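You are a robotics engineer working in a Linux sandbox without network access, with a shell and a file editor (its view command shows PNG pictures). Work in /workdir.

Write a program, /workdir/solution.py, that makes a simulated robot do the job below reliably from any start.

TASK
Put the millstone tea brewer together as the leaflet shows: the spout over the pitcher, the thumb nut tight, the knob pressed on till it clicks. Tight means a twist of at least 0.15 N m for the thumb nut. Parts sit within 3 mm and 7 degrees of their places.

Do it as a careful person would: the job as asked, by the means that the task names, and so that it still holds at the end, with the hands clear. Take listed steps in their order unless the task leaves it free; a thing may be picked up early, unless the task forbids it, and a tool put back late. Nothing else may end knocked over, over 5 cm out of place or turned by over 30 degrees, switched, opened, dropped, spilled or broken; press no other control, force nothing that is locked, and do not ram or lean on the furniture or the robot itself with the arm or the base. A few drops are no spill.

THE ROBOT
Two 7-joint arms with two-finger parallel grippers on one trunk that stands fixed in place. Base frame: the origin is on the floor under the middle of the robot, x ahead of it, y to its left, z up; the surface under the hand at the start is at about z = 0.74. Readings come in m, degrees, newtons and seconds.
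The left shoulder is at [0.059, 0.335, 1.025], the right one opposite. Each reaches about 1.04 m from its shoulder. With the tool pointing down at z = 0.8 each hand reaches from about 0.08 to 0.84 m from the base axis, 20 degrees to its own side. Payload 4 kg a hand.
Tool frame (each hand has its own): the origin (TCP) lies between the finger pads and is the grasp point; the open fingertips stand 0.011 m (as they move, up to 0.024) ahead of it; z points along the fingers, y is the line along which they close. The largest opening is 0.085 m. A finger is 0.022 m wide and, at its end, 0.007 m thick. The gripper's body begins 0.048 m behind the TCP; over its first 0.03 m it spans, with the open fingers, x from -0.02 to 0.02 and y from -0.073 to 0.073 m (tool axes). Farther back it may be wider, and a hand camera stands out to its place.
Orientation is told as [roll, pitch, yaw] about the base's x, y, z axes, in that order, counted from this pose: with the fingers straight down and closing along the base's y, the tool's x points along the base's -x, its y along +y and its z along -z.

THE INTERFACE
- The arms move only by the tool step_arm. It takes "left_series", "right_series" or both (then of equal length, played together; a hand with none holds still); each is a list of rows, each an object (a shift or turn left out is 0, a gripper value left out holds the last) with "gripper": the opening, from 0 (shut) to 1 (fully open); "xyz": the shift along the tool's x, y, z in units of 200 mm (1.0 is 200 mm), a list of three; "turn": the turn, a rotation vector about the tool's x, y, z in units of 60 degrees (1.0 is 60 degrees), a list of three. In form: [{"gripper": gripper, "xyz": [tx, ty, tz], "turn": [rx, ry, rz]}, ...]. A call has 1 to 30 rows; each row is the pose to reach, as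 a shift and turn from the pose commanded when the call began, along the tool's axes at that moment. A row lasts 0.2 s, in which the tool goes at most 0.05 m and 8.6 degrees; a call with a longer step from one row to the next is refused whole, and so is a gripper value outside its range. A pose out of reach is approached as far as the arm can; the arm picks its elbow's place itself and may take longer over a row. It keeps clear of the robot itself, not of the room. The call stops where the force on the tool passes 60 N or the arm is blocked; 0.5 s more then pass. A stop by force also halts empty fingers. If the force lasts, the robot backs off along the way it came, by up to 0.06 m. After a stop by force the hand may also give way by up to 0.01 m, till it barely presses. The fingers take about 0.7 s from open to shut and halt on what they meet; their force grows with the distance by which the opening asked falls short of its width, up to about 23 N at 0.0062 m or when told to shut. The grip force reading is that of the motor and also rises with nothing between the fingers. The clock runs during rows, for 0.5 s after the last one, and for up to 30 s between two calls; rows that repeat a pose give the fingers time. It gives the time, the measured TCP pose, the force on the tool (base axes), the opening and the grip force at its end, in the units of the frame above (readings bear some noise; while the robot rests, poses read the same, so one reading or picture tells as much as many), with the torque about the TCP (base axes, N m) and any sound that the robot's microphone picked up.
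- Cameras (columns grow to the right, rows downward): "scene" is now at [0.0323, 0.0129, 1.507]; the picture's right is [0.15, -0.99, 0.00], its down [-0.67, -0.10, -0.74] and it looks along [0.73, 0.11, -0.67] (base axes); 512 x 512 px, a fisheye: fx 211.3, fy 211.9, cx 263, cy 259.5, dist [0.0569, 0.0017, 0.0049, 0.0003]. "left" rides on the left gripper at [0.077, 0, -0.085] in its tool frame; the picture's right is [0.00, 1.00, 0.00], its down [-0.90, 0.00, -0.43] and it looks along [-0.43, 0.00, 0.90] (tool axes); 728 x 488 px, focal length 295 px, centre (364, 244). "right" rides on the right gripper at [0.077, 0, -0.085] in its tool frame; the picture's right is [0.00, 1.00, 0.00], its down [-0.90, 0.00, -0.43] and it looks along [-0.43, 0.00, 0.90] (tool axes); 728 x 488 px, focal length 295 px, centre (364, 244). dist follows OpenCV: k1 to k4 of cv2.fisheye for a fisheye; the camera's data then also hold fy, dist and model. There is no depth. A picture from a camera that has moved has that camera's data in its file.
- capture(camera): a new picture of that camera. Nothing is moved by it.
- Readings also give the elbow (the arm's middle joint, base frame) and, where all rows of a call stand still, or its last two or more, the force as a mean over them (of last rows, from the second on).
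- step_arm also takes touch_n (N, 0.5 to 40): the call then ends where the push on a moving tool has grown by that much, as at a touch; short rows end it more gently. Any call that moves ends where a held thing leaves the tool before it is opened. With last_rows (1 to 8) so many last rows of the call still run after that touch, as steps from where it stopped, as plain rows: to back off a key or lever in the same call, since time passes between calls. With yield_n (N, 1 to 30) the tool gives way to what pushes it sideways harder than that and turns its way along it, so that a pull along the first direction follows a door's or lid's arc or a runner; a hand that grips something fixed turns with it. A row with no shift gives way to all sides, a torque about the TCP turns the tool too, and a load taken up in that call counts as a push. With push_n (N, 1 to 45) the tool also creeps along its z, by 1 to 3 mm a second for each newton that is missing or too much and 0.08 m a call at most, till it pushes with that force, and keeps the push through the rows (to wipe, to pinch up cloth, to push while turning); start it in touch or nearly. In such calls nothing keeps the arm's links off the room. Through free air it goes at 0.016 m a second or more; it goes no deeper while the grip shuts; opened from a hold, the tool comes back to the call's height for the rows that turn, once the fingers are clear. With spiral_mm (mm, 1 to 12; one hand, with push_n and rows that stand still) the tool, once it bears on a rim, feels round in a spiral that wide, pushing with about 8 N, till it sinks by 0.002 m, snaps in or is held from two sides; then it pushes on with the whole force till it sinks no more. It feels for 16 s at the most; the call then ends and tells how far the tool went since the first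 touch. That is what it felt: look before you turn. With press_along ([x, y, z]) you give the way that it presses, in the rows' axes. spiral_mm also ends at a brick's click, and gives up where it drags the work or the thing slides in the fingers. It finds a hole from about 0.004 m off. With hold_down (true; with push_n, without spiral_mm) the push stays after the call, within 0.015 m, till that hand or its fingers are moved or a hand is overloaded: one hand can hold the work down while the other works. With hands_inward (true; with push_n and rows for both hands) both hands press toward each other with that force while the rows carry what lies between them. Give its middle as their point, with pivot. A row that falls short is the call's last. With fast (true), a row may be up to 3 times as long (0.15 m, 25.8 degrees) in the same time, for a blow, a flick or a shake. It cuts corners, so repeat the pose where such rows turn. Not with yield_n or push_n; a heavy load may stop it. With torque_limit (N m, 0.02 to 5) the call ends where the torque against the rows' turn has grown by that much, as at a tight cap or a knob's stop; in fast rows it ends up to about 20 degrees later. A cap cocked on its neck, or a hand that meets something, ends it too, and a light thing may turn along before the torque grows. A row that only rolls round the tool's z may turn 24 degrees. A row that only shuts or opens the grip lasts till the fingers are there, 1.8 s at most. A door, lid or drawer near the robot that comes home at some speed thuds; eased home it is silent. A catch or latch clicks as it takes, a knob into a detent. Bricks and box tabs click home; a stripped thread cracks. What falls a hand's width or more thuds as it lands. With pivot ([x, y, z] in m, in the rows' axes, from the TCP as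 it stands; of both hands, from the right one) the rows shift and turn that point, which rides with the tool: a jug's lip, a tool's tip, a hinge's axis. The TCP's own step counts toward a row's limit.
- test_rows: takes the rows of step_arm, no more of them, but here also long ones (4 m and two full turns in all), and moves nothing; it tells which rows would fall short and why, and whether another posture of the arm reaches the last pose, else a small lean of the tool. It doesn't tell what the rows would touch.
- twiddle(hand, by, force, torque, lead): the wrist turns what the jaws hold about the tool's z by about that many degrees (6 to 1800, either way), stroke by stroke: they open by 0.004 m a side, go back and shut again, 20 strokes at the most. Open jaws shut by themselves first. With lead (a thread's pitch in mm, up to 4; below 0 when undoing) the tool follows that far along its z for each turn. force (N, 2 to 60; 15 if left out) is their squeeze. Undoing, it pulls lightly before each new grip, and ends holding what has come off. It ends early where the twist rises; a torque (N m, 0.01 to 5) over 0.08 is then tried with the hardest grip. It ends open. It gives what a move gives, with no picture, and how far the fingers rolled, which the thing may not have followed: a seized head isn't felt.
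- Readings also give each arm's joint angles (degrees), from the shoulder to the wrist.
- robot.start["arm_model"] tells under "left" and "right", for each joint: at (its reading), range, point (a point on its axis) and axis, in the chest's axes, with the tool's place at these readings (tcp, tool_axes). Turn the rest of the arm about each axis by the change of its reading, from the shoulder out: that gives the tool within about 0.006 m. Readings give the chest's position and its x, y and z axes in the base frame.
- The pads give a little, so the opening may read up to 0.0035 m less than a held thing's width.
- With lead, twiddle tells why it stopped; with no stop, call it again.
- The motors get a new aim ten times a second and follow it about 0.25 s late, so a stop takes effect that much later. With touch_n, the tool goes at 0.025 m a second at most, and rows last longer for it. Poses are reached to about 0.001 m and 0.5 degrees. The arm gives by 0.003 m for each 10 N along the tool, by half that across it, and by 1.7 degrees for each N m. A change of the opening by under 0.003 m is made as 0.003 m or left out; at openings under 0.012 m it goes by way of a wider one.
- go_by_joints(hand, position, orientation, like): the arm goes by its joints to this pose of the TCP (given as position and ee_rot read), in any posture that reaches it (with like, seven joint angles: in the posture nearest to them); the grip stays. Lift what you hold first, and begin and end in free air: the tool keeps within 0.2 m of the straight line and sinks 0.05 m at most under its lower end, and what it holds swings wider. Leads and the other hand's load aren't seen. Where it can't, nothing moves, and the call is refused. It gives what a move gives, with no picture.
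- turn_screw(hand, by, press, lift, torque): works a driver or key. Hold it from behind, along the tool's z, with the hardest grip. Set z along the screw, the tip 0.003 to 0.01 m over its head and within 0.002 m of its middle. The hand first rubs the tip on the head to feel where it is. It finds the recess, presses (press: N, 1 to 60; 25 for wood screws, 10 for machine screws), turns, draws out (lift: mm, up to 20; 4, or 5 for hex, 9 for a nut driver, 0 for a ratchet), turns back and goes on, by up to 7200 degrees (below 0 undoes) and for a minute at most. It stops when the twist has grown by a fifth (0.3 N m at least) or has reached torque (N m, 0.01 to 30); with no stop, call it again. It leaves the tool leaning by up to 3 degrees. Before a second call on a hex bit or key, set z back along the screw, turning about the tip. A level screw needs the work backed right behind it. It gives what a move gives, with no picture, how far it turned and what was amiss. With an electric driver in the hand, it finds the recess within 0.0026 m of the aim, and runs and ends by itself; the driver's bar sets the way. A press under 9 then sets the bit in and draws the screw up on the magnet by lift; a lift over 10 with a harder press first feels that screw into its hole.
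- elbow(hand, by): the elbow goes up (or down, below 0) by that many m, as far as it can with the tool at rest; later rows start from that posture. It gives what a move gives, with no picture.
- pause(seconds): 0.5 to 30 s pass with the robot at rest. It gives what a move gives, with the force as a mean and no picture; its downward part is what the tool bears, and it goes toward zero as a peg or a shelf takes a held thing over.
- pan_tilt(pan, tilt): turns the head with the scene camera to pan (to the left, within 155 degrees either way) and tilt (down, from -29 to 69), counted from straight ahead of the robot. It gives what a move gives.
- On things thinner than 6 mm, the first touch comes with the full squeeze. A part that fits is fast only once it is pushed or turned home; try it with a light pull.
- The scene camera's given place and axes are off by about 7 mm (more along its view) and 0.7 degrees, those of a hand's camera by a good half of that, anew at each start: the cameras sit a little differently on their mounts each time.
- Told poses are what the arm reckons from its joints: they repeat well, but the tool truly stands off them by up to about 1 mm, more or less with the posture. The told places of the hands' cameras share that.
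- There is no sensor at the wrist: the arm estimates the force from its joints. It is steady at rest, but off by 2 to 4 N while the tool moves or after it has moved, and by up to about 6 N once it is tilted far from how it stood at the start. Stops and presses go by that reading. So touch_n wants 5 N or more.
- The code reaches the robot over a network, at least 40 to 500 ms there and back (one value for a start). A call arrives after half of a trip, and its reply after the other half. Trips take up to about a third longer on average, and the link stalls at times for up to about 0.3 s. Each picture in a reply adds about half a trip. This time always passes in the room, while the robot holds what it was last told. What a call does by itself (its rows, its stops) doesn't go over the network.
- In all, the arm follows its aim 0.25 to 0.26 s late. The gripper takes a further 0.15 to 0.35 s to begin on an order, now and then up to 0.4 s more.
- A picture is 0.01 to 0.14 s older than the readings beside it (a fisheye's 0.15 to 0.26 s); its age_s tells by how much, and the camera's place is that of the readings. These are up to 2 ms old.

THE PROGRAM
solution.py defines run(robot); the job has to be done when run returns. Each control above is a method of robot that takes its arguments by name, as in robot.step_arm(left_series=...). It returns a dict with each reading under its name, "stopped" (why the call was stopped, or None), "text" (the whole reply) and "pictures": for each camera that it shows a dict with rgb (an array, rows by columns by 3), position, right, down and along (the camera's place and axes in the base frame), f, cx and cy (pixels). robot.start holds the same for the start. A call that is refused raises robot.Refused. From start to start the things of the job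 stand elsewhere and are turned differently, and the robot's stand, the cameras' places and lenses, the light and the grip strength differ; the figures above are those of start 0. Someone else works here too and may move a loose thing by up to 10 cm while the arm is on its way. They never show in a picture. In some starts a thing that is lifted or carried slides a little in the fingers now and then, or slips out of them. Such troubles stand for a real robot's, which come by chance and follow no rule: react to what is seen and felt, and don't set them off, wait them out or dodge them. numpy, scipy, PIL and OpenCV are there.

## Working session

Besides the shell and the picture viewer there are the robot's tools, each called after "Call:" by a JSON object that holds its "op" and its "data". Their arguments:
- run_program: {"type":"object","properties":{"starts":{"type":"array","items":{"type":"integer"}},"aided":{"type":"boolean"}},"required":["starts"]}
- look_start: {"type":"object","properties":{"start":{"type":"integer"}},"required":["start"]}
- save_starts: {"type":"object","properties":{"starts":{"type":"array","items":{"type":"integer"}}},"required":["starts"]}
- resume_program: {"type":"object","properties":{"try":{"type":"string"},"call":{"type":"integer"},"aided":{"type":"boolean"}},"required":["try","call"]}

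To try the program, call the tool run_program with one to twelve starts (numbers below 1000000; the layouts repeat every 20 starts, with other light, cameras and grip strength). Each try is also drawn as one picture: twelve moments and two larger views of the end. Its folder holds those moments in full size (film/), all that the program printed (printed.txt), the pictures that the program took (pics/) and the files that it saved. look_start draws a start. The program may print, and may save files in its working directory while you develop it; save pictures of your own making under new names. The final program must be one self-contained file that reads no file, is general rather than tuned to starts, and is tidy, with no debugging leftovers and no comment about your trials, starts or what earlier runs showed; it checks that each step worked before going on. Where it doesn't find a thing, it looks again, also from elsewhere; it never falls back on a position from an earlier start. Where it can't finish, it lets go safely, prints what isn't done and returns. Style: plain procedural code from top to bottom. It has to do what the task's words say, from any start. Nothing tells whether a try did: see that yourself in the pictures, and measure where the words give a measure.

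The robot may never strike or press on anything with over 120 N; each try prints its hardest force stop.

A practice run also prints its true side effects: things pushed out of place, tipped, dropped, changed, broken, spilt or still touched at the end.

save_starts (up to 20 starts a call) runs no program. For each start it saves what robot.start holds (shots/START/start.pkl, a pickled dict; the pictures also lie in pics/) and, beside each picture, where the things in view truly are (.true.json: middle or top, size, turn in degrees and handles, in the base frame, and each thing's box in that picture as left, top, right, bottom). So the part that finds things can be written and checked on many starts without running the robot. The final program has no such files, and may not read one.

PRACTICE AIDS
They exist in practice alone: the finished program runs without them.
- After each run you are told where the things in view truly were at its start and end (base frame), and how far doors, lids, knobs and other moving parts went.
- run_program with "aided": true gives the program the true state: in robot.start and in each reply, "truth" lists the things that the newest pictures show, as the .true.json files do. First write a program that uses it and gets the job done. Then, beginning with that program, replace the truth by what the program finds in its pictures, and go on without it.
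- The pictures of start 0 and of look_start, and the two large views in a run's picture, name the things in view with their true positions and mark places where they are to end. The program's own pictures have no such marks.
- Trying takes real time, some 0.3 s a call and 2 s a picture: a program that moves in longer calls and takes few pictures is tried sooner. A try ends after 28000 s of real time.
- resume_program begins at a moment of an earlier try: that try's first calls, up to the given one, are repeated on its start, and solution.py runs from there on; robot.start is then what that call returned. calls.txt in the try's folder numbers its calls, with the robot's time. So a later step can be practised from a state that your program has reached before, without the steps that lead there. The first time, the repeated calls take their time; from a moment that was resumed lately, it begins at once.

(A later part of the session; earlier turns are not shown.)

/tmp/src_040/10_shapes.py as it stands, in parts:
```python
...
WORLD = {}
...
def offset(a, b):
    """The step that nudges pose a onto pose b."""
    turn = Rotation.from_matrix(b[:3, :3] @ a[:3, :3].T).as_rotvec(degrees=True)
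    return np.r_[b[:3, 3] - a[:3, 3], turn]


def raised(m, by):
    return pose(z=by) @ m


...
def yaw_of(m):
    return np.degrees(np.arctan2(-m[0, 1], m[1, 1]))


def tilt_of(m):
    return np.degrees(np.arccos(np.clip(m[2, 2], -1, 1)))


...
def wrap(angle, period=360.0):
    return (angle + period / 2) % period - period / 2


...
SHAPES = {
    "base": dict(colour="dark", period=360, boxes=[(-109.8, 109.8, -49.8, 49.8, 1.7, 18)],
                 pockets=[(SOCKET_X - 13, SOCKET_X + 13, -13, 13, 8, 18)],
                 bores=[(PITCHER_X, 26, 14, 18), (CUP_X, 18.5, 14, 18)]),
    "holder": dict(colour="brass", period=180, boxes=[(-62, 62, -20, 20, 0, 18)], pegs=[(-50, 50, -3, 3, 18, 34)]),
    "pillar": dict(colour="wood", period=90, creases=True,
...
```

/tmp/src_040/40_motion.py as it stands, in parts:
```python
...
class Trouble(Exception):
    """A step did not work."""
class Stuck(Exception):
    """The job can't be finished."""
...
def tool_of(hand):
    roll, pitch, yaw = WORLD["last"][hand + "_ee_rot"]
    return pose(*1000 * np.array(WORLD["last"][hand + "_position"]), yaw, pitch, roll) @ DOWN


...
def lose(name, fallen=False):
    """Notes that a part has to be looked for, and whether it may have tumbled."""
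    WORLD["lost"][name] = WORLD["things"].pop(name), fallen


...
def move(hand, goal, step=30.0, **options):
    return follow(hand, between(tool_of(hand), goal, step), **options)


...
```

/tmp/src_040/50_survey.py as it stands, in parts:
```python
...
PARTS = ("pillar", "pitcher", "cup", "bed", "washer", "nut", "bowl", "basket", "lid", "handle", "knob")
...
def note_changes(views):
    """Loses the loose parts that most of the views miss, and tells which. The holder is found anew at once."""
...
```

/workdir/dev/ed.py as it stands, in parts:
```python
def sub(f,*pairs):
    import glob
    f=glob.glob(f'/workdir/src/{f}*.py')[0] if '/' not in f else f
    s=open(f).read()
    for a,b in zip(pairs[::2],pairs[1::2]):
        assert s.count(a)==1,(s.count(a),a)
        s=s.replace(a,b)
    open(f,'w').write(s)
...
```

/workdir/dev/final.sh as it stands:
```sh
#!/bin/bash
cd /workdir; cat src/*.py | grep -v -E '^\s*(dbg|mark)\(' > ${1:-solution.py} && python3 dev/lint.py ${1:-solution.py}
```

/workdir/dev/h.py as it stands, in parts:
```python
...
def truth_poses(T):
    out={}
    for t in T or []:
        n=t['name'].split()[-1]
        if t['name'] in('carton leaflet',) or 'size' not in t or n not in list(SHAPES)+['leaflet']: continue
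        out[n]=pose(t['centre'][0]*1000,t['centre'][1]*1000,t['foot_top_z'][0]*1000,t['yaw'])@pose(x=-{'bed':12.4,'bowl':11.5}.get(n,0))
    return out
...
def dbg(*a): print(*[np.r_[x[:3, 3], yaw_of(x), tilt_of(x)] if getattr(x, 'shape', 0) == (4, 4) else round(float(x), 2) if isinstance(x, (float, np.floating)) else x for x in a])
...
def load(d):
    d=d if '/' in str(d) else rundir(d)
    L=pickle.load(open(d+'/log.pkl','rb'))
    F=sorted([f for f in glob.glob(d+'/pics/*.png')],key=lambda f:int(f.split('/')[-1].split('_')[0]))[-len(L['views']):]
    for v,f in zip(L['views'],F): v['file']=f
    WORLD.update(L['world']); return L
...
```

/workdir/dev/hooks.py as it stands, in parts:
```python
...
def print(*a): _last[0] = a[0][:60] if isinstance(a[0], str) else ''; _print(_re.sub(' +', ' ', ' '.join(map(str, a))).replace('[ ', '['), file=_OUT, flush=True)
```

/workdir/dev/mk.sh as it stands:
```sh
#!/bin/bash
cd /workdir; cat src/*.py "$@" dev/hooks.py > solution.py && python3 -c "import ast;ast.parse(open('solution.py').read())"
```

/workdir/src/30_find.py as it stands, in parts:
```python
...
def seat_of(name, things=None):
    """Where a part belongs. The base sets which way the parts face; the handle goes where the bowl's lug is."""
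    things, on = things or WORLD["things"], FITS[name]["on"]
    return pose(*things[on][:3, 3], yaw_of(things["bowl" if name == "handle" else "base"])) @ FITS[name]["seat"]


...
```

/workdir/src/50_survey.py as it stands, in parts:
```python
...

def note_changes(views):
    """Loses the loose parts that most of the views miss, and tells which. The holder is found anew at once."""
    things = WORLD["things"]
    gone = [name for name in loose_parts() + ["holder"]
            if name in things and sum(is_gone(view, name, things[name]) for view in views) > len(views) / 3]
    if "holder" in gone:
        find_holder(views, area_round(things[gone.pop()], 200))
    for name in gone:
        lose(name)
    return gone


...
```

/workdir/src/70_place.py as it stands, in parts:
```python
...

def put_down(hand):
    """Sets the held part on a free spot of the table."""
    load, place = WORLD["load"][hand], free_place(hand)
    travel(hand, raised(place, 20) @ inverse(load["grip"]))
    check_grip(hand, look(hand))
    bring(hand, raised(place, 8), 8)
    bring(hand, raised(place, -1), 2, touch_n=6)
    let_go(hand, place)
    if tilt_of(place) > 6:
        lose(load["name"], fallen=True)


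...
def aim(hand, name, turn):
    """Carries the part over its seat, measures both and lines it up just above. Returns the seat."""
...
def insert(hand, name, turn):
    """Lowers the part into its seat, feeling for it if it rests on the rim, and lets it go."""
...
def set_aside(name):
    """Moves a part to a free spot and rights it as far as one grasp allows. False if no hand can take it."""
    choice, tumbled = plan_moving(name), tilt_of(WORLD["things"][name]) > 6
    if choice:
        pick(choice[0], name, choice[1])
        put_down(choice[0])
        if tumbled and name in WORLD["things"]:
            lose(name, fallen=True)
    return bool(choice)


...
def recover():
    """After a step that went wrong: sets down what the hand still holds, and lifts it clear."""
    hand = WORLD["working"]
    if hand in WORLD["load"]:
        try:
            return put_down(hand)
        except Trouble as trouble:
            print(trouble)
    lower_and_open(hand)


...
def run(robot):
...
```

```bash
cd /workdir; cat > /tmp/e.py <<'EOF'
import sys; sys.path.insert(0,'dev')
from ed import *
sub('50','def note_changes(views):','def note_changes(views, fallen=False):',
'''    for name in gone:
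        lose(name)
''','''    for name in gone:
        lose(name, fallen)
''',
'''        note_changes(views)
        if fallen and''','''        note_changes(views, fallen)
        if fallen and''')
sub('70','''def put_down(hand):
    """Sets the held part on a free spot of the table."""''','''def put_down(hand, in_doubt):
    """Sets the held part on a free spot of the table. If in doubt how it then stands, it is looked for anew."""''',
'''    if tilt_of(place) > 6:
        lose(load''','''    if in_doubt or tilt_of(place) > 6:
        lose(load''',
'''        put_down(choice[0])
        if tumbled and name in WORLD["things"]:
            lose(name, fallen=True)
''','''        put_down(choice[0], in_doubt=tumbled)
''',
'return put_down(hand)','return put_down(hand, in_doubt=True)')
EOF
python3 /tmp/e.py; for d in runs/0{2[5-9],3*,4*}_*; do [ -f $d/dbg.txt ] || continue; n=$(grep -c DROPPED $d/dbg.txt); [ $n -gt 0 ] && echo "${d#runs/} drops $n nohand $(grep -c 'no hand can' $d/dbg.txt) $(grep 'no hand can' $d/dbg.txt | awk '{print $6}' | uniq | tr '\n' ' ') | $(tail -1 $d/dbg.txt | cut -c1-22)"; done; cat dev/mkres.py
```

```text
032_start12 drops 2 nohand 0  | Not done: bowl, basket
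032_start13 drops 3 nohand 0  | The brewer is put toge
032_start14 drops 2 nohand 0  | Not done: washer, nut,
032_start15 drops 3 nohand 0  | The brewer is put toge
032_start16 drops 3 nohand 9 knob  | Not done: knob
032_start17 drops 3 nohand 0  | The brewer is put toge
032_start18 drops 3 nohand 0  | The brewer is put toge
032_start19 drops 2 nohand 0  | Not done: washer, nut,
032_start20 drops 1 nohand 0  | Not done: bowl, basket
032_start21 drops 3 nohand 0  | The brewer is put toge
032_start22 drops 3 nohand 0  | The brewer is put toge
032_start23 drops 3 nohand 0  | The brewer is put toge
036_start40 drops 3 nohand 0  | The brewer is put toge
036_start42 drops 3 nohand 0  | The brewer is put toge
036_start43 drops 3 nohand 0  | The brewer is put toge
036_start44 drops 3 nohand 0  | The brewer is put toge
036_start45 drops 3 nohand 0  | The brewer is put toge
036_start46 drops 3 nohand 0  | The brewer is put toge
036_start49 drops 3 nohand 0  | The brewer is put toge
036_start51 drops 3 nohand 0  | The brewer is put toge
036_start68 drops 3 nohand 0  | The brewer is put toge
036_start70 drops 3 nohand 0  | Not done: bowl, basket
036_start81 drops 3 nohand 0  | Not done: nut, bowl, b
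042_start200 drops 2 nohand 0  | Not done: knob
042_start201 drops 2 nohand 0  | The brewer is put toge
042_start202 drops 1 nohand 8 basket  | Not done: basket, lid,
042_start203 drops 2 nohand 0  | The brewer is put toge
042_start204 drops 2 nohand 0  | The brewer is put toge
042_start205 drops 2 nohand 0  | The brewer is put toge
042_start206 drops 2 nohand 0  | The brewer is put toge
042_start207 drops 2 nohand 0  | The brewer is put toge
import sys,pickle,zlib,base64,subprocess
d,body=sys.argv[1:3]
W=pickle.load(open(f'/workdir/runs/{d}/log.pkl','rb'))['world']
open('/tmp/res_main.py','w').write(f'''

import pickle, zlib, base64
def survey():
    WORLD.update(pickle.loads(zlib.decompress(base64.b64decode({base64.b64encode(zlib.compress(pickle.dumps(W)))!r}))))
    {body}
    raise Stuck("test over")
''')
subprocess.run(['/workdir/dev/mk.sh','/tmp/res_main.py'])
```

```bash
cd /workdir; cat src/40_motion.py
```

```text
# ---------------------------------------------------------------- moving the arms

DOWN = np.diag([-1.0, 1.0, -1.0, 1.0])
SIDE = {"left": 1, "right": -1}
FULL_OPENING = 85.0
HIGH = 1090.0
UPPER_ARM, FOREARM, WRIST_LENGTH, ARM_REACH = 421.0, 314.0, 310.0, 724.0
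WRIST_MIDDLE = 173.0
ELBOW_UP_POSTURE = [-10, 20, -30, 85, 10, 80, 115]


class Trouble(Exception):
    """A step did not work."""


class Stuck(Exception):
    """The job can't be finished."""


def call(control, **arguments):
    """Runs one of the robot's controls and keeps its readings."""
    try:
        reply = getattr(WORLD["robot"], control)(**arguments)
    except WORLD["robot"].Refused as refusal:
        raise Trouble(f"{control} was refused: {refusal}") from refusal
    if "left_position" in reply:
        WORLD["last"] = reply
    if "snap" in reply["text"] or "click" in reply["text"]:
        WORLD["clicked"] = True
    return reply


def tool_of(hand):
    roll, pitch, yaw = WORLD["last"][hand + "_ee_rot"]
    return pose(*1000 * np.array(WORLD["last"][hand + "_position"]), yaw, pitch, roll) @ DOWN


def width_of(hand):
    return 1000 * WORLD["last"][hand + "_grip_width"]


def held_pose(hand):
    return tool_of(hand) @ WORLD["load"][hand]["grip"]


def lose(name, fallen=False):
    """Notes that a part has to be looked for, and whether it may have tumbled."""
    WORLD["lost"][name] = WORLD["things"].pop(name), fallen


def note_fall(hand):
    name = WORLD["load"][hand]["name"]
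    WORLD["lost"][name] = held_pose(hand), True
    del WORLD["load"][hand]


def upright(x, y, z, yaw):
    """The tool pose with the fingers straight down."""
    return pose(x, y, z, yaw) @ DOWN


def look(hand):
    call("pause", seconds=0.5)
    picture = call("capture", camera=hand)["pictures"][hand]
    return make_view(picture, hand, tool_of(hand), width_of(hand), WORLD["load"].get(hand))


def row_for(start, goal):
    shift, turn = offset(start, goal).reshape(2, 3) @ start[:3, :3]
    return {"xyz": (shift / 200).tolist(), "turn": (turn / 60).tolist()}


def follow(hand, poses, openings=None, **options):
    """Moves through the poses, one a row. Returns the last reply; a stop ends the way."""
    for first in range(0, len(poses), 24):
        start = tool_of(hand)
        rows = [row_for(start, goal) for goal in poses[first:first + 24]]
        for row, width in zip(rows, (openings or [])[first:]):
            row["gripper"], WORLD["shut"][hand] = min(width / FULL_OPENING, 1.0), width == 0
        reply = call("step_arm", **{hand + "_series": rows}, **options)
        load = WORLD["load"].get(hand)
        if load and ("left the tool" in reply["text"] or width_of(hand) < 0.7 * load["width"]):
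            note_fall(hand)
            raise Trouble(f"the {load['name']} slipped from the fingers")
        if reply["stopped"] or "out of reach" in reply["text"]:
            break
    return reply


def in_reach(hand, poses):
    """Whether the arm, from its present posture, can go through the poses."""
    rows = [row_for(tool_of(hand), goal) for goal in poses[::-max(3, len(poses) // 25 + 1)][::-1]]
    for before, row in zip(rows, rows[1:]):
        turn = np.array(row["turn"])
        if np.linalg.norm(turn - before["turn"]) > 3:
            row["turn"] = (turn - 6 * unit(turn)).tolist()
    return "fall short" not in call("test_rows", **{hand + "_series": rows})["text"]


def between(start, goal, step=30.0, yaw_turn=None):
    """Poses from start to goal, at most step mm and 7 degrees apart, turning about the vertical by yaw_turn."""
    yaw_turn = wrap(yaw_of(goal) - yaw_of(start)) if yaw_turn is None else yaw_turn
    spin = np.r_[np.zeros(5), yaw_turn]
    rest = offset(start, nudged(goal, -spin))
    count = int(max(np.linalg.norm(rest[:3]) / step, (abs(yaw_turn) + np.linalg.norm(rest[3:])) / 7)) + 1
    return [nudged(nudged(start, rest * k / count), spin * k / count) for k in range(1, count + 1)]


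def move(hand, goal, step=30.0, **options):
    return follow(hand, between(tool_of(hand), goal, step), **options)


def set_opening(hand, width):
    return follow(hand, [tool_of(hand)] * 2, [width] * 2)


def shoulder_of(hand):
    return np.array([59.0, 335.0 * SIDE[hand], 1025.0])


def to_wrist(hand, tool):
    return apply(tool, [0, 0, -WRIST_LENGTH]) - shoulder_of(hand)


def bearing_of(hand, tool):
    x, y, _ = to_wrist(hand, tool)
    return np.degrees(np.arctan2(y, x))


def arm_for(hand, tool):
    """The directions of the upper arm and the forearm at this tool pose, with the elbow up."""
    way = to_wrist(hand, tool)
    span, ahead = np.linalg.norm(way), unit(way)
    cosine = np.clip((span ** 2 + UPPER_ARM ** 2 - FOREARM ** 2) / (2 * span * UPPER_ARM), -0.999, 0.999)
    upper = cosine * ahead + np.sqrt(1 - cosine ** 2) * unit([0, 0, 1] - ahead[2] * ahead)
    return upper, unit(way - UPPER_ARM * upper)


def winding(hand, tool):
    """How far the wrist is wound from the middle of its range at this tool pose."""
    x, y, _ = arm_for(hand, tool)[1] @ tool[:3, :3]
    return wrap(np.degrees(np.arctan2(-y, -x)) - WRIST_MIDDLE * SIDE[hand])


def winding_now(hand):
    by_joint = -SIDE[hand] * WORLD["last"][hand + "_joint angles"][6]
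    return by_joint + wrap(winding(hand, tool_of(hand)) - by_joint)


def yaw_for(hand, x, y, wound):
    """The yaw at which the left wrist is wound that far over the point, or the right one as its mirror image."""
    return bearing_of(hand, upright(x, y, HIGH, 0)) + (WRIST_MIDDLE + wound) * SIDE[hand]


def gap_to_body(hand, tool):
    """How far the wrist is from the line between the chest and the other shoulder."""
    chest = np.array([0, 0, shoulder_of(hand)[2]])
    wrist, bar = apply(tool, [0, 0, -WRIST_LENGTH]) - chest, shoulder_of(hand) * [1, -1, 1] - chest
    return np.linalg.norm(wrist - bar * np.clip(wrist @ bar / (bar @ bar), 0, 1))


def spare_reach(hand, tool):
    """By how many mm the tool pose lies within reach, with the wrist neither straight nor overbent, the elbow ahead."""
    way, (upper, fore) = to_wrist(hand, tool), arm_for(hand, tool)
    span, inward = np.linalg.norm(way), unit(fore * (fore @ upper) - upper)
    bend = np.degrees(np.arctan2(inward @ tool[:3, 2], fore @ tool[:3, 2]))
    rise = np.degrees(np.arctan2(upper[2], upper @ unit(way * [1, 1, 0])))
    return min(ARM_REACH - span, 3 * (span - 240), 4 * (bend - 3), 5 * (108 - bend), 3 * (95 - rise),
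               gap_to_body(hand, tool) - 145)


def clearance(tool, boxes, cloud):
    """The least distance between boxes that ride with the tool and a cloud of points, up to 50 mm."""
    boxes, points = np.array(boxes, float), apply(inverse(tool), cloud)
    low, high = boxes[:, 0::2], boxes[:, 1::2]
    points = points[np.all((points > low.min(0) - 50) & (points < high.max(0) + 50), axis=1), None]
    gaps = np.maximum(low - points, points - high)
    return (np.linalg.norm(np.maximum(gaps, 0), axis=2) + np.minimum(gaps.max(2), 0)).min(initial=50.0)


def lowest(tool, boxes):
    return tool[2, 3] + (np.reshape(boxes, (-1, 3, 2)) * tool[2, :3, None]).min(2).sum(1).min()


def hand_boxes(width, load=None):
    boxes = finger_boxes(width) + PALM_BOXES + WRIST_BOXES
    if load:
        points = apply(load["grip"], SHAPES[load["name"]]["hull"])
        boxes.append(np.c_[points.min(0), points.max(0)].ravel())
    return boxes


def can_stand(hand, tool, boxes, cloud, margin=13.0):
    return (spare_reach(hand, tool) > margin - 15 and lowest(tool, boxes) > TABLE + margin
            and clearance(tool, boxes, cloud) > margin)


def tracks(hand, goal, step):
    """Ways to the goal as seen from above: straight, or with the turn made on the spot, ever nearer to the robot."""
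    start = tool_of(hand)
    turn = winding(hand, goal) + bearing_of(hand, goal) - winding_now(hand) - bearing_of(hand, start)
    turn += wrap(yaw_of(goal) - yaw_of(start) - turn)
    yield [start] + between(start, goal, step, turn)
    for back in (0, 70, 140):
        via = (start[:3, 3] + goal[:3, 3]) / 2 - back * WORLD["facing"][:3, 0]
        a, b = (pose(*(via - m[:3, 3])) @ m for m in (start, goal))
        yield [start] + between(start, a, step) + between(a, b, step, turn) + between(b, goal, step)


def heights_along(hand, track, boxes, cloud, margin):
    """Heights that clear everything along a track, rising first and sinking last. A load is kept low."""
    ends, needed = (track[0][2, 3], track[-1][2, 3]), []
    for tool in track:
        levels = np.arange(min(ends) if hand in WORLD["load"] else tool[2, 3], max(HIGH, *ends) + 20, 8)
        levels = [*levels, *np.arange(levels[0], min(ends), -8)]
        needed.append(next((z for z in levels if can_stand(hand, at_height(tool, z), boxes, cloud, margin)), np.inf))
    needed = np.max([needed, [ends[0]] + needed[:-1], needed[1:] + [ends[1]]], axis=0)
    return np.minimum(np.maximum.accumulate(needed), np.maximum.accumulate(needed[::-1])[::-1])


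def route(hand, goal, boxes):
    """The lowest clear way to the goal that the arm can follow, or None."""
    cloud, step = obstacles(WORLD["things"]), 20.0 if hand in WORLD["load"] else 35.0
    for margin in (12, 4):
        options = [(heights_along(hand, track, boxes, cloud, margin), track) for track in tracks(hand, goal, step)]
        for heights, track in sorted(options, key=lambda option: option[0].max() + 3 * len(option[1])):
            if heights.max() < np.inf:
                stops = [track[0], *map(at_height, track, heights), goal]
                way = [m for a, b in zip(stops, stops[1:]) if np.abs(offset(a, b)).max() > 0.01
                       for m in between(a, b, 1.3 * step)] or [goal]
                if in_reach(hand, way):
                    return way
    return None


def backed(tool, rise):
    """The tool pose drawn back along the fingers till it has risen that much; more steeply if they lie flat."""
    return at_height(tool @ pose(z=rise / min(tool[2, 2], -0.5)), tool[2, 3] + rise)


def back_out(hand):
    """Draws a leaning hand back till nothing hangs over it or its load."""
    tool, cloud = tool_of(hand), obstacles(WORLD["things"])
    boxes = hand_boxes(width_of(hand), WORLD["load"].get(hand))
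    for rise in range(0, 130, 10):
        if all(clearance(raised(backed(tool, rise), z), boxes, cloud) > 5 for z in range(10, 160, 10)):
            break
    if rise and tilt_of(tool) < 172:
        move(hand, backed(tool, rise), 8)


def fly(hand, goal, opening=None):
    """Takes the hand and its load to the goal, setting its opening on the way. False if it finds no way there."""
    back_out(hand)
    width = max(width_of(hand), 0)
    boxes = hand_boxes(width, WORLD["load"].get(hand)) + finger_boxes(width if opening is None else opening)
    way = route(hand, goal, boxes)
    if way is None:
        return False
    early = sum(apart(m, tool_of(hand)) < 0.01 for m in way[:-1])
    reply = follow(hand, way, None if opening is None else [width] * early + [opening] * (len(way) - early))
    if reply["stopped"]:
        raise Trouble(f"the {hand} hand was stopped: {reply['stopped']}")
    return np.abs(offset(tool_of(hand), goal)).max() < 6


def is_backwards(hand):
    """Whether the shoulder has tipped over to its other side, where its first joint soon comes to its end."""
    first, second = WORLD["last"][hand + "_joint angles"][:2]
    return second < -10 or abs(first) > 130


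def regain_posture(hand):
    """Takes the hand high over the table, and there the arm into its usual posture."""
    homes = [upright(x, 250 * SIDE[hand], HIGH, 40 * SIDE[hand]) for x in (360, 335, 385)]
    back_out(hand)
    for ahead, aside in (0, 0), (40, 20), (0, 50), (-40, 0):
        if tool_of(hand)[2, 3] < HIGH - 30:
            move(hand, pose(ahead, aside * SIDE[hand], 30) @ tool_of(hand), 10)
            move(hand, at_height(tool_of(hand), HIGH))
    if tool_of(hand)[2, 3] < HIGH - 80:
        return
    move(hand, pose(*offset(tool_of(hand), homes[0])[:3]) @ tool_of(hand))
    for home in homes:
        call("go_by_joints", hand=hand, position=(home[:3, 3] / 1000).tolist(), orientation=[0, 0, yaw_of(home)],
             like=ELBOW_UP_POSTURE)
        if abs(WORLD["last"][hand + "_joint angles"][0]) < 70:
            return


def rest_poses(hand):
    """Tool poses beside the robot, those well clear of the wall first."""
    poses = [pose(*shoulder_of(hand)[:2], yaw=bearing * SIDE[hand]) @ upright(out, 0, z, 60 * SIDE[hand])
             for out, z, bearing in [(320, 960, 60), (300, 950, 80), (400, 1000, 50)]]
    return sorted(poses, key=lambda tool: -clearance(tool, hand_boxes(FULL_OPENING), obstacles({})))


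def make_room(hand):
    """Only one hand is over the table at a time: the other goes to rest at its side."""
    other = WORLD["working"]
    if other not in (hand, None) and not any(fly(other, tool) for tool in rest_poses(other)):
        regain_posture(other)
        if not any(fly(other, tool) for tool in rest_poses(other)):
            raise Trouble(f"the {other} hand can't make room")
    WORLD["working"] = hand


def try_travel(hand, goal, opening=None):
    make_room(hand)
    if is_backwards(hand) and hand not in WORLD["load"]:
        regain_posture(hand)
    return fly(hand, goal, opening)


def travel(hand, goal, opening=None):
    if not try_travel(hand, goal, opening):
        regain_posture(hand)
        if not fly(hand, goal, opening):
            raise Trouble(f"the {hand} hand has no clear way")


def viewpoint(point, height, yaw, behind=30.0):
    """The tool pose, that high over a point, whose camera stands that far short of the point."""
    return upright(*point[:2], point[2] + height, yaw) @ pose(x=behind - 77)


def look_from(hand, tools, opening=None, margin=13.0):
    """The view from the first of these tool poses that the hand can get to, in a list; empty if there is none."""
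    boxes, cloud = hand_boxes(opening or width_of(hand), WORLD["load"].get(hand)), obstacles(WORLD["things"])
    for tool in islice((t for t in tools if can_stand(hand, t, boxes, cloud, margin)), 0, 9, 4):
        if try_travel(hand, tool, opening):
            return [look(hand)]
    return []
```

```bash
cd /workdir; cat > dev/mkmark.py <<'EOF'
import sys,pickle,zlib,base64,subprocess
d,tag,body=sys.argv[1:4]
m=[m for m in pickle.load(open(f'/workdir/runs/{d}/log.pkl','rb'))['marks'] if m[0]==tag][0]; print('call',m[1])
open('/tmp/res_main.py','w').write(f'''

import pickle, zlib, base64
def raise_hands(): pass
def survey():
    WORLD.update(pickle.loads(zlib.decompress(base64.b64decode({base64.b64encode(zlib.compress(m[2]))!r}))))
    {body}
    raise Stuck("test over")
''')
subprocess.run(['/workdir/dev/mk.sh','/tmp/res_main.py'])
EOF
python3 dev/mkmark.py 042_start200 knob 'mount("knob")'; sed -n '655,659p' runs/042_start200/calls.txt
```

```text
call 657
655 1025.6 s step_arm
656 1026.7 s pause
657 1026.8 s capture
658 1027.8 s test_rows
659 1030.0 s step_arm
```

Call:
{"op": "resume_program", "data": {"try": "042_start200", "call": 657, "aided": true}}

```text
start 200: the program ran to its end; ended at 1435 s after 266 calls; force stops 0; side effects: none; picture: runs/043_start200/film.png
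truly, at the start (base frame, m): brewer base middle [0.609, 0.209, 0.749], turned 84.0 degrees; brewer pillar middle [0.592, 0.382, 0.788], turned -86.0 degrees; brewer pitcher middle [0.664, 0.419, 0.764], turned -160.0 degrees; brewer cup middle [0.429, -0.102, 0.754], turned -57.0 degrees; spouted mill bed middle [0.461, 0.381, 0.75], turned 63.0 degrees; nylon washer middle [0.45, 0.269, 0.768], turned 90.0 degrees; millstone bowl middle [0.629, 0.024, 0.771], turned -159.0 degrees; crank handle middle [0.382, 0.164, 0.766], turned -123.0 degrees; infuser basket middle [0.451, 0.102, 0.758], turned 68.0 degrees; millstone lid middle [0.549, -0.077, 0.752], turned 84.0 degrees; thumb nut middle [0.646, 0.233, 0.764], turned -99.0 degrees; lid knob middle [0.51, 0.021, 0.75], turned 69.0 degrees; parts holder middle [0.451, 0.227, 0.757], turned -90.0 degrees; boxed cup pair middle [0.435, -0.22, 0.759], turned -90.0 degrees; brewer leaflet middle [0.775, 0.205, 0.886], turned -90.0 degrees; oolong packet middle [0.535, -0.22, 0.757], turned -86.0 degrees
truly, at the end (base frame, m): brewer base middle [0.609, 0.209, 0.749], turned 84.0 degrees; brewer pillar middle [0.602, 0.145, 0.796], turned -96.0 degrees; brewer pitcher middle [0.611, 0.224, 0.778], turned -7.0 degrees; brewer cup middle [0.617, 0.289, 0.768], turned -20.0 degrees; spouted mill bed middle [0.604, 0.158, 0.832], turned 84.0 degrees; millstone bowl middle [0.602, 0.134, 0.859], turned -96.0 degrees; crank handle middle [0.599, 0.101, 0.894], turned -105.0 degrees; millstone lid middle [0.603, 0.146, 0.904], turned 121.0 degrees; lid knob middle [0.603, 0.146, 0.918], turned 36.0 degrees; shipping carton back bottom flap middle [0.451, -0.565, 0.751], turned to 0.0 degrees (shut 90.0, open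 0.0); shipping carton front bottom flap middle [0.451, -0.425, 0.742], turned to 0.0 degrees (shut 90.0, open 0.0); shipping carton back wall middle [0.535, -0.565, 0.751], turned to 178.0 degrees (shut 90.0, open 0.0); shipping carton left bottom flap middle [0.455, -0.395, 0.748], turned to 0.0 degrees (shut 90.0, open 0.0); red tape gun middle [0.529, -0.79, 0.769], turned 0.0 degrees; shipping carton middle [0.535, -0.425, 0.742], turned -90.0 degrees; shipping carton left wall middle [0.535, -0.395, 0.748], turned to 2.0 degrees (shut 90.0, open 0.0)
truly, parts that move: shipping carton back bottom flap turns from 90 (shut) to 0 (open) degrees: 0 at the start, 0 to 0 on the way, 0 at the end; shipping carton front bottom flap turns from 90 (shut) to 0 (open) degrees: 0 at the start, 0 to 0 on the way, 0 at the end; shipping carton back wall turns from 90 (shut) to 0 (open) degrees: 178 at the start, 178 to 178 on the way, 178 at the end; shipping carton left bottom flap turns from 90 (shut) to 0 (open) degrees: 0 at the start, 0 to 0 on the way, 0 at the end; shipping carton left wall turns from 90 (shut) to 0 (open) degrees: 2 at the start, 2 to 2 on the way, 2 at the end
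real 428 cpu 67 done 11 The brewer is put together. JUDGE ok
```

```bash
cd /workdir; cat > dev/doubt_main.py <<'EOF'


_insert, _SEEN = insert, set()
def insert(hand, name, turn):
    if name not in _SEEN:
        _SEEN.add(name); aim(hand, name, turn); move(hand, raised(tool_of(hand), 12), 5)
        raise Trouble(f"FORCED {name}")
    return _insert(hand, name, turn)
EOF
dev/mk.sh dev/doubt_main.py
```

```text
(no output)
```

Call:
{"op": "run_program", "data": {"starts": [208,209,130,131], "aided": true}}

```text
start 208: the program ran to its end; ended at 2045 s after 1324 calls; force stops 0; side effects: none; picture: runs/044_start208/film.png
truly, at the start (base frame, m): brewer base middle [0.387, 0.134, 0.749], turned -94.0 degrees; brewer pillar middle [0.397, 0.335, 0.788], turned -93.0 degrees; brewer pitcher middle [0.504, 0.326, 0.764], turned -98.0 degrees; brewer cup middle [0.492, 0.005, 0.754], turned 167.0 degrees; spouted mill bed middle [0.28, 0.353, 0.75], turned 86.0 degrees; nylon washer middle [0.286, 0.248, 0.768], turned 64.0 degrees; millstone bowl middle [0.529, -0.115, 0.771], turned -20.0 degrees; crank handle middle [0.478, 0.189, 0.766], turned -137.0 degrees; infuser basket middle [0.275, 0.057, 0.758], turned 72.0 degrees; millstone lid middle [0.415, -0.129, 0.752], turned -154.0 degrees; thumb nut middle [0.271, -0.043, 0.746], turned 149.0 degrees; lid knob middle [0.496, 0.264, 0.75], turned -20.0 degrees; boxed caddy middle [0.485, -0.27, 0.76], turned -86.0 degrees; brewer leaflet middle [0.625, 0.155, 0.886], turned -90.0 degrees; oolong packet middle [0.385, -0.27, 0.757], turned -86.0 degrees; carton leaflet middle [0.625, -0.495, 0.886], turned -90.0 degrees
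truly, at the end (base frame, m): brewer base middle [0.387, 0.134, 0.749], turned -94.0 degrees; brewer pitcher middle [0.386, 0.118, 0.778], turned 176.0 degrees; brewer cup middle [0.382, 0.055, 0.768], turned -151.0 degrees; spouted mill bed middle [0.391, 0.186, 0.832], turned -92.0 degrees; millstone bowl middle [0.392, 0.209, 0.859], turned 86.0 degrees; crank handle middle [0.394, 0.241, 0.894], turned -134.0 degrees; millstone lid middle [0.391, 0.199, 0.904], turned -131.0 degrees; lid knob middle [0.391, 0.199, 0.918], turned -14.0 degrees; shipping carton back bottom flap middle [0.301, -0.615, 0.751], turned to 0.0 degrees (shut 90.0, open 0.0); shipping carton back wall middle [0.385, -0.615, 0.751], turned to 178.0 degrees (shut 90.0, open 0.0); shipping carton front bottom flap middle [0.301, -0.475, 0.742], turned to 0.0 degrees (shut 90.0, open 0.0); shipping carton left bottom flap middle [0.305, -0.445, 0.748], turned to 0.0 degrees (shut 90.0, open 0.0); shipping carton middle [0.385, -0.475, 0.742], turned -90.0 degrees; shipping carton left wall middle [0.385, -0.445, 0.748], turned to 2.0 degrees (shut 90.0, open 0.0); shipping carton back top flap middle [0.469, -0.615, 0.751], turned to 0.0 degrees (shut 90.0, open 0.0); red tape gun middle [0.379, -0.84, 0.769], turned 0.0 degrees
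truly, parts that move: shipping carton back bottom flap turns from 90 (shut) to 0 (open) degrees: 0 at the start, 0 to 0 on the way, 0 at the end; shipping carton back wall turns from 90 (shut) to 0 (open) degrees: 178 at the start, 178 to 178 on the way, 178 at the end; shipping carton front bottom flap turns from 90 (shut) to 0 (open) degrees: 0 at the start, 0 to 0 on the way, 0 at the end; shipping carton left bottom flap turns from 90 (shut) to 0 (open) degrees: 0 at the start, 0 to 0 on the way, 0 at the end; shipping carton left wall turns from 90 (shut) to 0 (open) degrees: 2 at the start, 2 to 2 on the way, 2 at the end; shipping carton back top flap turns from 90 (shut) to 0 (open) degrees: 0 at the start, 0 to 0 on the way, 0 at the end
real 1892 cpu 490 done 11 The brewer is put together. JUDGE ok

start 209: the program ran to its end; ended at 2056 s after 1287 calls; force stops 0; side effects: none; picture: runs/044_start209/film.png
truly, at the start (base frame, m): brewer base middle [0.401, 0.081, 0.749], turned -93.0 degrees; brewer pillar middle [0.425, 0.298, 0.788], turned -125.0 degrees; brewer pitcher middle [0.501, 0.121, 0.764], turned -87.0 degrees; brewer cup middle [0.508, -0.004, 0.754], turned 83.0 degrees; spouted mill bed middle [0.313, 0.275, 0.75], turned -3.0 degrees; nylon washer middle [0.278, 0.171, 0.768], turned 89.0 degrees; millstone bowl middle [0.465, -0.135, 0.771], turned 28.0 degrees; crank handle middle [0.349, -0.205, 0.766], turned -132.0 degrees; infuser basket middle [0.276, 0.011, 0.758], turned 98.0 degrees; millstone lid middle [0.355, -0.141, 0.752], turned 89.0 degrees; thumb nut middle [0.222, 0.14, 0.746], turned -145.0 degrees; lid knob middle [0.517, 0.256, 0.75], turned -159.0 degrees; brewer leaflet middle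 [0.625, 0.105, 0.886], turned -90.0 degrees; boxed caddy middle [0.485, -0.32, 0.76], turned -86.0 degrees; oolong packet middle [0.385, -0.32, 0.757], turned -86.0 degrees; parts holder middle [0.278, 0.129, 0.757], turned -91.0 degrees
truly, at the end (base frame, m): brewer base middle [0.401, 0.082, 0.749], turned -93.0 degrees; brewer pitcher middle [0.4, 0.066, 0.778], turned 176.0 degrees; brewer cup middle [0.397, 0.001, 0.768], turned 142.0 degrees; spouted mill bed middle [0.404, 0.134, 0.832], turned -92.0 degrees; millstone bowl middle [0.405, 0.157, 0.859], turned 87.0 degrees; crank handle middle [0.407, 0.19, 0.894], turned -92.0 degrees; millstone lid middle [0.405, 0.145, 0.904], turned 126.0 degrees; lid knob middle [0.405, 0.145, 0.918], turned -73.0 degrees; shipping carton back bottom flap middle [0.301, -0.665, 0.751], turned to 0.0 degrees (shut 90.0, open 0.0); shipping carton front bottom flap middle [0.301, -0.525, 0.742], turned to 0.0 degrees (shut 90.0, open 0.0); shipping carton left bottom flap middle [0.305, -0.495, 0.748], turned to 0.0 degrees (shut 90.0, open 0.0); shipping carton back wall middle [0.385, -0.665, 0.751], turned to 178.0 degrees (shut 90.0, open 0.0); shipping carton middle [0.385, -0.525, 0.742], turned -90.0 degrees; shipping carton left wall middle [0.385, -0.495, 0.748], turned to 2.0 degrees (shut 90.0, open 0.0); shipping carton back top flap middle [0.469, -0.665, 0.751], turned to 0.0 degrees (shut 90.0, open 0.0); shipping carton front top flap middle [0.469, -0.525, 0.742], turned to 0.0 degrees (shut 90.0, open 0.0)
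truly, parts that move: shipping carton back bottom flap turns from 90 (shut) to 0 (open) degrees: 0 at the start, 0 to 0 on the way, 0 at the end; shipping carton front bottom flap turns from 90 (shut) to 0 (open) degrees: 0 at the start, 0 to 0 on the way, 0 at the end; shipping carton left bottom flap turns from 90 (shut) to 0 (open) degrees: 0 at the start, 0 to 0 on the way, 0 at the end; shipping carton back wall turns from 90 (shut) to 0 (open) degrees: 178 at the start, 178 to 178 on the way, 178 at the end; shipping carton left wall turns from 90 (shut) to 0 (open) degrees: 2 at the start, 2 to 2 on the way, 2 at the end; shipping carton back top flap turns from 90 (shut) to 0 (open) degrees: 0 at the start, 0 to 0 on the way, 0 at the end; shipping carton front top flap turns from 90 (shut) to 0 (open) degrees: 0 at the start, 0 to 0 on the way, 0 at the end
real 2056 cpu 693 done 11 The brewer is put together. JUDGE ok

start 130: the program ran to its end; ended at 2466 s after 1352 calls; force stops 0; side effects: none; picture: runs/044_start130/film.png
truly, at the start (base frame, m): brewer base middle [0.554, 0.023, 0.749], turned -84.0 degrees; brewer pillar middle [0.661, 0.075, 0.788], turned 135.0 degrees; brewer pitcher middle [0.654, 0.265, 0.764], turned -134.0 degrees; brewer cup middle [0.636, -0.139, 0.754], turned 95.0 degrees; spouted mill bed middle [0.479, 0.235, 0.75], turned 77.0 degrees; nylon washer middle [0.44, 0.107, 0.768], turned 93.0 degrees; millstone bowl middle [0.553, -0.233, 0.771], turned 18.0 degrees; crank handle middle [0.652, -0.053, 0.766], turned -51.0 degrees; infuser basket middle [0.424, -0.064, 0.758], turned 68.0 degrees; millstone lid middle [0.452, -0.238, 0.752], turned -19.0 degrees; thumb nut middle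 [0.633, 0.199, 0.746], turned -110.0 degrees; lid knob middle [0.585, 0.199, 0.75], turned -1.0 degrees; boxed cup pair middle [0.435, -0.37, 0.759], turned -90.0 degrees; parts holder middle [0.442, 0.065, 0.757], turned -87.0 degrees; oolong packet middle [0.535, -0.37, 0.757], turned -86.0 degrees; boxed caddy middle [0.635, -0.37, 0.76], turned -86.0 degrees
truly, at the end (base frame, m): brewer base middle [0.554, 0.023, 0.749], turned -84.0 degrees; brewer pillar middle [0.547, 0.087, 0.796], turned -172.0 degrees; brewer pitcher middle [0.556, 0.008, 0.778], turned -174.0 degrees; brewer cup middle [0.565, -0.056, 0.768], turned 131.0 degrees; spouted mill bed middle [0.549, 0.075, 0.832], turned -81.0 degrees; millstone bowl middle [0.546, 0.098, 0.859], turned 96.0 degrees; crank handle middle [0.543, 0.129, 0.894], turned -41.0 degrees; infuser basket middle [0.547, 0.086, 0.88], turned 78.0 degrees; millstone lid middle [0.547, 0.086, 0.904], turned 0.0 degrees; lid knob middle [0.547, 0.086, 0.918], turned -71.0 degrees; shipping carton front bottom flap middle [0.451, -0.575, 0.742], turned to 0.0 degrees (shut 90.0, open 0.0); shipping carton left bottom flap middle [0.455, -0.545, 0.748], turned to 0.0 degrees (shut 90.0, open 0.0); shipping carton back bottom flap middle [0.451, -0.715, 0.751], turned to 0.0 degrees (shut 90.0, open 0.0); boxed cup pair middle [0.435, -0.37, 0.759], turned -90.0 degrees; shipping carton middle [0.535, -0.575, 0.742], turned -90.0 degrees; shipping carton left wall middle [0.535, -0.545, 0.748], turned to 2.0 degrees (shut 90.0, open 0.0)
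truly, parts that move: shipping carton front bottom flap turns from 90 (shut) to 0 (open) degrees: 0 at the start, 0 to 0 on the way, 0 at the end; shipping carton left bottom flap turns from 90 (shut) to 0 (open) degrees: 0 at the start, 0 to 0 on the way, 0 at the end; shipping carton back bottom flap turns from 90 (shut) to 0 (open) degrees: 0 at the start, 0 to 0 on the way, 0 at the end; shipping carton left wall turns from 90 (shut) to 0 (open) degrees: 2 at the start, 2 to 2 on the way, 2 at the end; shipping carton back wall turns from 90 (shut) to 0 (open) degrees: 178 at the start, 178 to 178 on the way, 178 at the end
real 1983 cpu 473 done 11 The brewer is put together. JUDGE cup [2.6 0.6 0. ] y-0 t0

start 131: the program ran to its end; ended at 1988 s after 1295 calls; force stops 0; side effects: none; picture: runs/044_start131/film.png
truly, at the start (base frame, m): brewer base middle [0.44, 0.096, 0.749], turned -97.0 degrees; brewer pillar middle [0.476, 0.305, 0.788], turned -164.0 degrees; brewer pitcher middle [0.555, 0.295, 0.764], turned 2.0 degrees; brewer cup middle [0.565, 0.024, 0.754], turned 87.0 degrees; spouted mill bed middle [0.339, 0.311, 0.75], turned -177.0 degrees; nylon washer middle [0.321, 0.209, 0.768], turned 86.0 degrees; millstone bowl middle [0.404, -0.092, 0.771], turned 81.0 degrees; crank handle middle [0.533, 0.103, 0.766], turned 153.0 degrees; infuser basket middle [0.405, -0.198, 0.758], turned -161.0 degrees; millstone lid middle [0.312, -0.041, 0.752], turned -91.0 degrees; thumb nut middle [0.432, 0.078, 0.76], turned -35.0 degrees; lid knob middle [0.48, -0.168, 0.75], turned -77.0 degrees; brewer leaflet middle [0.675, 0.105, 0.886], turned -90.0 degrees; parts holder middle [0.318, 0.167, 0.757], turned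 -94.0 degrees; oolong packet middle [0.435, -0.32, 0.757], turned -86.0 degrees; boxed caddy middle [0.535, -0.32, 0.76], turned -86.0 degrees
truly, at the end (base frame, m): brewer base middle [0.44, 0.096, 0.749], turned -97.0 degrees; brewer pitcher middle [0.439, 0.08, 0.778], turned 173.0 degrees; brewer cup middle [0.431, 0.016, 0.768], turned 172.0 degrees; spouted mill bed middle [0.447, 0.147, 0.832], turned -96.0 degrees; millstone bowl middle [0.45, 0.169, 0.859], turned 83.0 degrees; crank handle middle [0.454, 0.202, 0.894], turned 111.0 degrees; infuser basket middle [0.448, 0.159, 0.88], turned -134.0 degrees; millstone lid middle [0.448, 0.159, 0.904], turned -63.0 degrees; lid knob middle [0.448, 0.159, 0.918], turned -49.0 degrees; shipping carton back bottom flap middle [0.351, -0.665, 0.751], turned to 0.0 degrees (shut 90.0, open 0.0); shipping carton front bottom flap middle [0.351, -0.525, 0.742], turned to 0.0 degrees (shut 90.0, open 0.0); shipping carton left bottom flap middle [0.355, -0.495, 0.748], turned to 0.0 degrees (shut 90.0, open 0.0); shipping carton back wall middle [0.435, -0.665, 0.751], turned to 178.0 degrees (shut 90.0, open 0.0); shipping carton middle [0.435, -0.525, 0.742], turned -90.0 degrees; shipping carton left wall middle [0.435, -0.495, 0.748], turned to 2.0 degrees (shut 90.0, open 0.0); shipping carton back top flap middle [0.519, -0.665, 0.751], turned to 0.0 degrees (shut 90.0, open 0.0)
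truly, parts that move: shipping carton back bottom flap turns from 90 (shut) to 0 (open) degrees: 0 at the start, 0 to 0 on the way, 0 at the end; shipping carton front bottom flap turns from 90 (shut) to 0 (open) degrees: 0 at the start, 0 to 0 on the way, 0 at the end; shipping carton left bottom flap turns from 90 (shut) to 0 (open) degrees: 0 at the start, 0 to 0 on the way, 0 at the end; shipping carton back wall turns from 90 (shut) to 0 (open) degrees: 178 at the start, 178 to 178 on the way, 178 at the end; shipping carton left wall turns from 90 (shut) to 0 (open) degrees: 2 at the start, 2 to 2 on the way, 2 at the end; shipping carton back top flap turns from 90 (shut) to 0 (open) degrees: 0 at the start, 0 to 0 on the way, 0 at the end
real 1791 cpu 464 done 11 The brewer is put together. JUDGE ok
```

```bash
cd /workdir; sed -n '/MARK cup/,/MARK bed/p' runs/044_start130/dbg.txt | grep -v askew | cut -c1-170; grep "inspect cup" runs/044_start130/dbg.txt | tail -1; grep -h "trying again" runs/044_*/dbg.txt | grep -v FORCED | sort | uniq -c
cat > dev/t66.py <<'EOF'
exec(open('/workdir/dev/h.py').read())
E={n:[] for n in PARTS}
for d in sorted(glob.glob('runs/04[24]_*')+glob.glob('runs/03[26]_*')):
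    L=pickle.load(open(d+'/log.pkl','rb')); T={}
    if len(L['world']['done'])<11: continue
    for s in L['views']: T.update(truth_poses(s['truth']))
    if 'base' not in T: continue
    N={'base':T['base']}
    for n in PARTS:
        N[n]=seat_of(n,N); E[n].append((np.linalg.norm(offset(N[n],T[n])[:3]),abs(wrap(yaw_of(T[n])-yaw_of(N[n]),SHAPES[n]['period'] or 1e-3))))
for n in PARTS:
    e=np.array(E[n]); print(n,len(e),e.mean(0),np.sort(e[:,0])[-4:],np.sort(e[:,1])[-3:])
EOF
python3 dev/t66.py
```

```text
#293 v62 MARK cup 505.8
#327 v70 relocate cup [636.5 -138.1 740.1 -1. 0. ] 0.82 [-0. 0.6 0. ] TE [-0.5 -0.9 -0.1] t0 y-0
#333 v71 grip cup 47.2 [-0.5 0.2 0.2 -0.2 0.1 0. ] [0.6 0.4 -0.9 -0.3 0.2 0. ] 0.41 [636.5 -138.1 773.3 -121. 180. ]
#342 v73 check cup 47.2 [-1.1 -0.4 1.1 0.3 -0.5 -0. ] 1.5 0.29 0.35 TE [-0.1 -1.2 0.3] t1 y0
#342 v73 relocate base [554.6 23.9 740. -83.5 0. ] 0.76 [-0.1 -0.5 0. ] TE [-0.6 -0.9 -0.8] t0 y-0
FORCED cup; trying again
#350 v74 check cup 47.2 [-1.2 -0.2 1.1 0.3 -1. 0. ] 1.22 0.41 0.47 TE [0.2 -0.9 -0.4] t0 y0
#370 v78 inspect cup [0.5 1.2 -0.3 1.6 -0.5 -0. ] 0.18 0.03 TE [-78.9 -98.2 -13.7] t0 y-0
#386 v82 fallen cup [485.3 -152.5 739.8 -12.4 1.5] 0.56 0.37
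#394 v84 relocate cup [485.8 -151.7 740. -9.5 0. ] 0.79 [0. 0.3 0. ] TE [-0.8 -1.3 -0. ] t0 y-0
#400 v85 grip cup 46.0 [0.1 -0.1 -0. 0.2 -0.4 0.1] [-0.2 -0.1 0.1 0.2 -0.3 0. ] 0.39 [485.8 -151.7 773.2 -99.5 180. ]
#409 v87 check cup 46.0 [-0.2 0. 0.7 -0. -0.2 -0. ] 1.05 0.27 0.33 TE [-0.4 -1.3 -0.7] t0 y-0
#409 v87 relocate base [554.6 24. 740. -83.6 0. ] 0.78 [0. 0. -0.] TE [-0.6 -1. -0.8] t0 y-0
#413 v87 down [0.9 0.2 0.1 0. 0.1 -0.2]
#415 v88 check cup 46.0 [-0.3 -0.1 0.8 0.3 -0. 0. ] 1.1 0.32 0.34 TE [0.5 -0.7 -0.1] t0 y0
#423 v90 inspect cup [1.7 0.7 0.6 0.9 -2.1 -0. ] 0.87 0.51 TE [0.3 -0.9 -0.6] t0 y0
#423 v90 relocate cup [564.8 -55.3 754. -83.6 0. ] 0.88 [-0.5 -0.4 0. ] TE [0.2 -0.7 -0. ] t0 y0
#423 v90 MARK bed 709.2
#1350 v280 inspect cup [1. -1.3 0.9 -0.9 0. 0. ] 0.93 0.49 TE [0.4 0.6 -0.9] t0 y-0
      1 the bed is not where it was; trying again
      1 the pitcher is not where it was; trying again
pillar 26 [0.62 0.96] [1.01 1.01 1.25 1.33] [2. 2. 2.]
pitcher 26 [0.74 1.38] [1.23 1.28 1.32 2.12] [3. 3. 4.]
cup 26 [1.36 0.  ] [1.63 2.7  2.7  9.9 ] [0. 0. 0.]
bed 26 [0.78 1.12] [1.2  1.38 1.5  1.58] [2. 3. 3.]
washer 26 [0.69 0.  ] [1.25 1.27 1.33 1.75] [0. 0. 0.]
nut 26 [0.59 0.  ] [1.01 1.03 1.25 1.33] [0. 0. 0.]
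bowl 26 [0.83 0.42] [1.49 1.75 1.78 2.1 ] [1. 2. 2.]
basket 26 [0.91 0.  ] [1.54 1.92 2.22 2.24] [0. 0. 0.]
lid 26 [1.19 0.  ] [1.88 1.92 2.22 3.61] [0. 0. 0.]
handle 26 [1.07 0.  ] [1.64 1.85 1.94 1.94] [0. 0. 0.]
knob 26 [1.17 0.  ] [1.88 1.92 2.22 3.61] [0. 0. 0.]
```

```bash
cd /workdir; cat > dev/t67.py <<'EOF'
exec(open('/workdir/dev/h.py').read())
import re
for d in sorted(glob.glob('runs/04[024]_*')+glob.glob('runs/03[268]_*')):
    L=pickle.load(open(d+'/log.pkl','rb')); T={}
    M={m[0]:m for m in L['marks']}
    if 'bed' not in M: continue
    W=pickle.loads(M['bed'][2])['things']
    for s in L['views']:
        if s['n']<=M['bed'][1]: T.update(truth_poses(s['truth']))
    txt=open(d+'/dbg.txt').read().split('MARK cup')[1].split('MARK bed')[0]
    down=np.array(re.findall(r'down \[(.*?)\]',txt)[-1].split(),float)[:3]
    m=offset(seat_of('cup',W),W['cup'])[:2]
    t=offset(seat_of('cup',T),T['cup'])[:2] if T else np.zeros(2)
    if max(np.linalg.norm(m),np.linalg.norm(t))>1.25: print(d[5:],down,m,t if T else '', offset(seat_of('cup',T),seat_of('cup',W))[:2] if T else '')
    else: print('.',end='')
EOF
python3 dev/t67.py
```

```text
.032_start13 [-0.1 -0.2 -0.3] [-0.29 -0.38] [-1.19 -1.11] [-1.14 -0.62]
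...........036_start42 [-0.3 -0.1  0. ] [-0.41 -0.21] [-0.58 -1.19] [ 0.45 -0.57]
...................................042_start202 [ 0.4 -0.4 -0.2] [ 1.11 -0.91] [ 0.42 -1.19] [-0.62 -1.15]
....042_start207 [-0.5  0.2  0.3] [-0.21  0.29] [-1.79  0.95] [-1.09 -0.16]
044_start130 [0.9 0.2 0.1] [1.24 0.26] [2.64 0.56] [1.16 1.02]
...
```

```bash
cd /workdir; dev/final.sh; cp solution.py /tmp/final_045.py; rm -rf /tmp/src_045; cp -r src /tmp/src_045; grep -nE "dbg|mark\(|truth|pickle|open\(" solution.py | grep -v lower_and_open; wc -l solution.py; head -22 solution.py
```

```text
before def with_lip_found obstacles
before def with_lip_found stencil
unused set()
2037 lines
2036 solution.py
"""Puts the millstone tea brewer together, in the order of its leaflet.

Every part is found by fitting its shape to the edges in the hand cameras' pictures.
Lengths are in mm, angles in degrees, poses are 4 x 4 matrices in the robot's base frame.
"""
from itertools import islice, product, takewhile

import cv2
import numpy as np
from scipy.spatial.transform import Rotation

TABLE = 740.0
HANDS = ("left", "right")

# What the program knows: the robot, its last readings, each camera's correction,
# where the things are, and which parts have been put in place.
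WORLD = {}


# ---------------------------------------------------------------- poses

def pose(x=0.0, y=0.0, z=0.0, yaw=0.0, pitch=0.0, roll=0.0):
```

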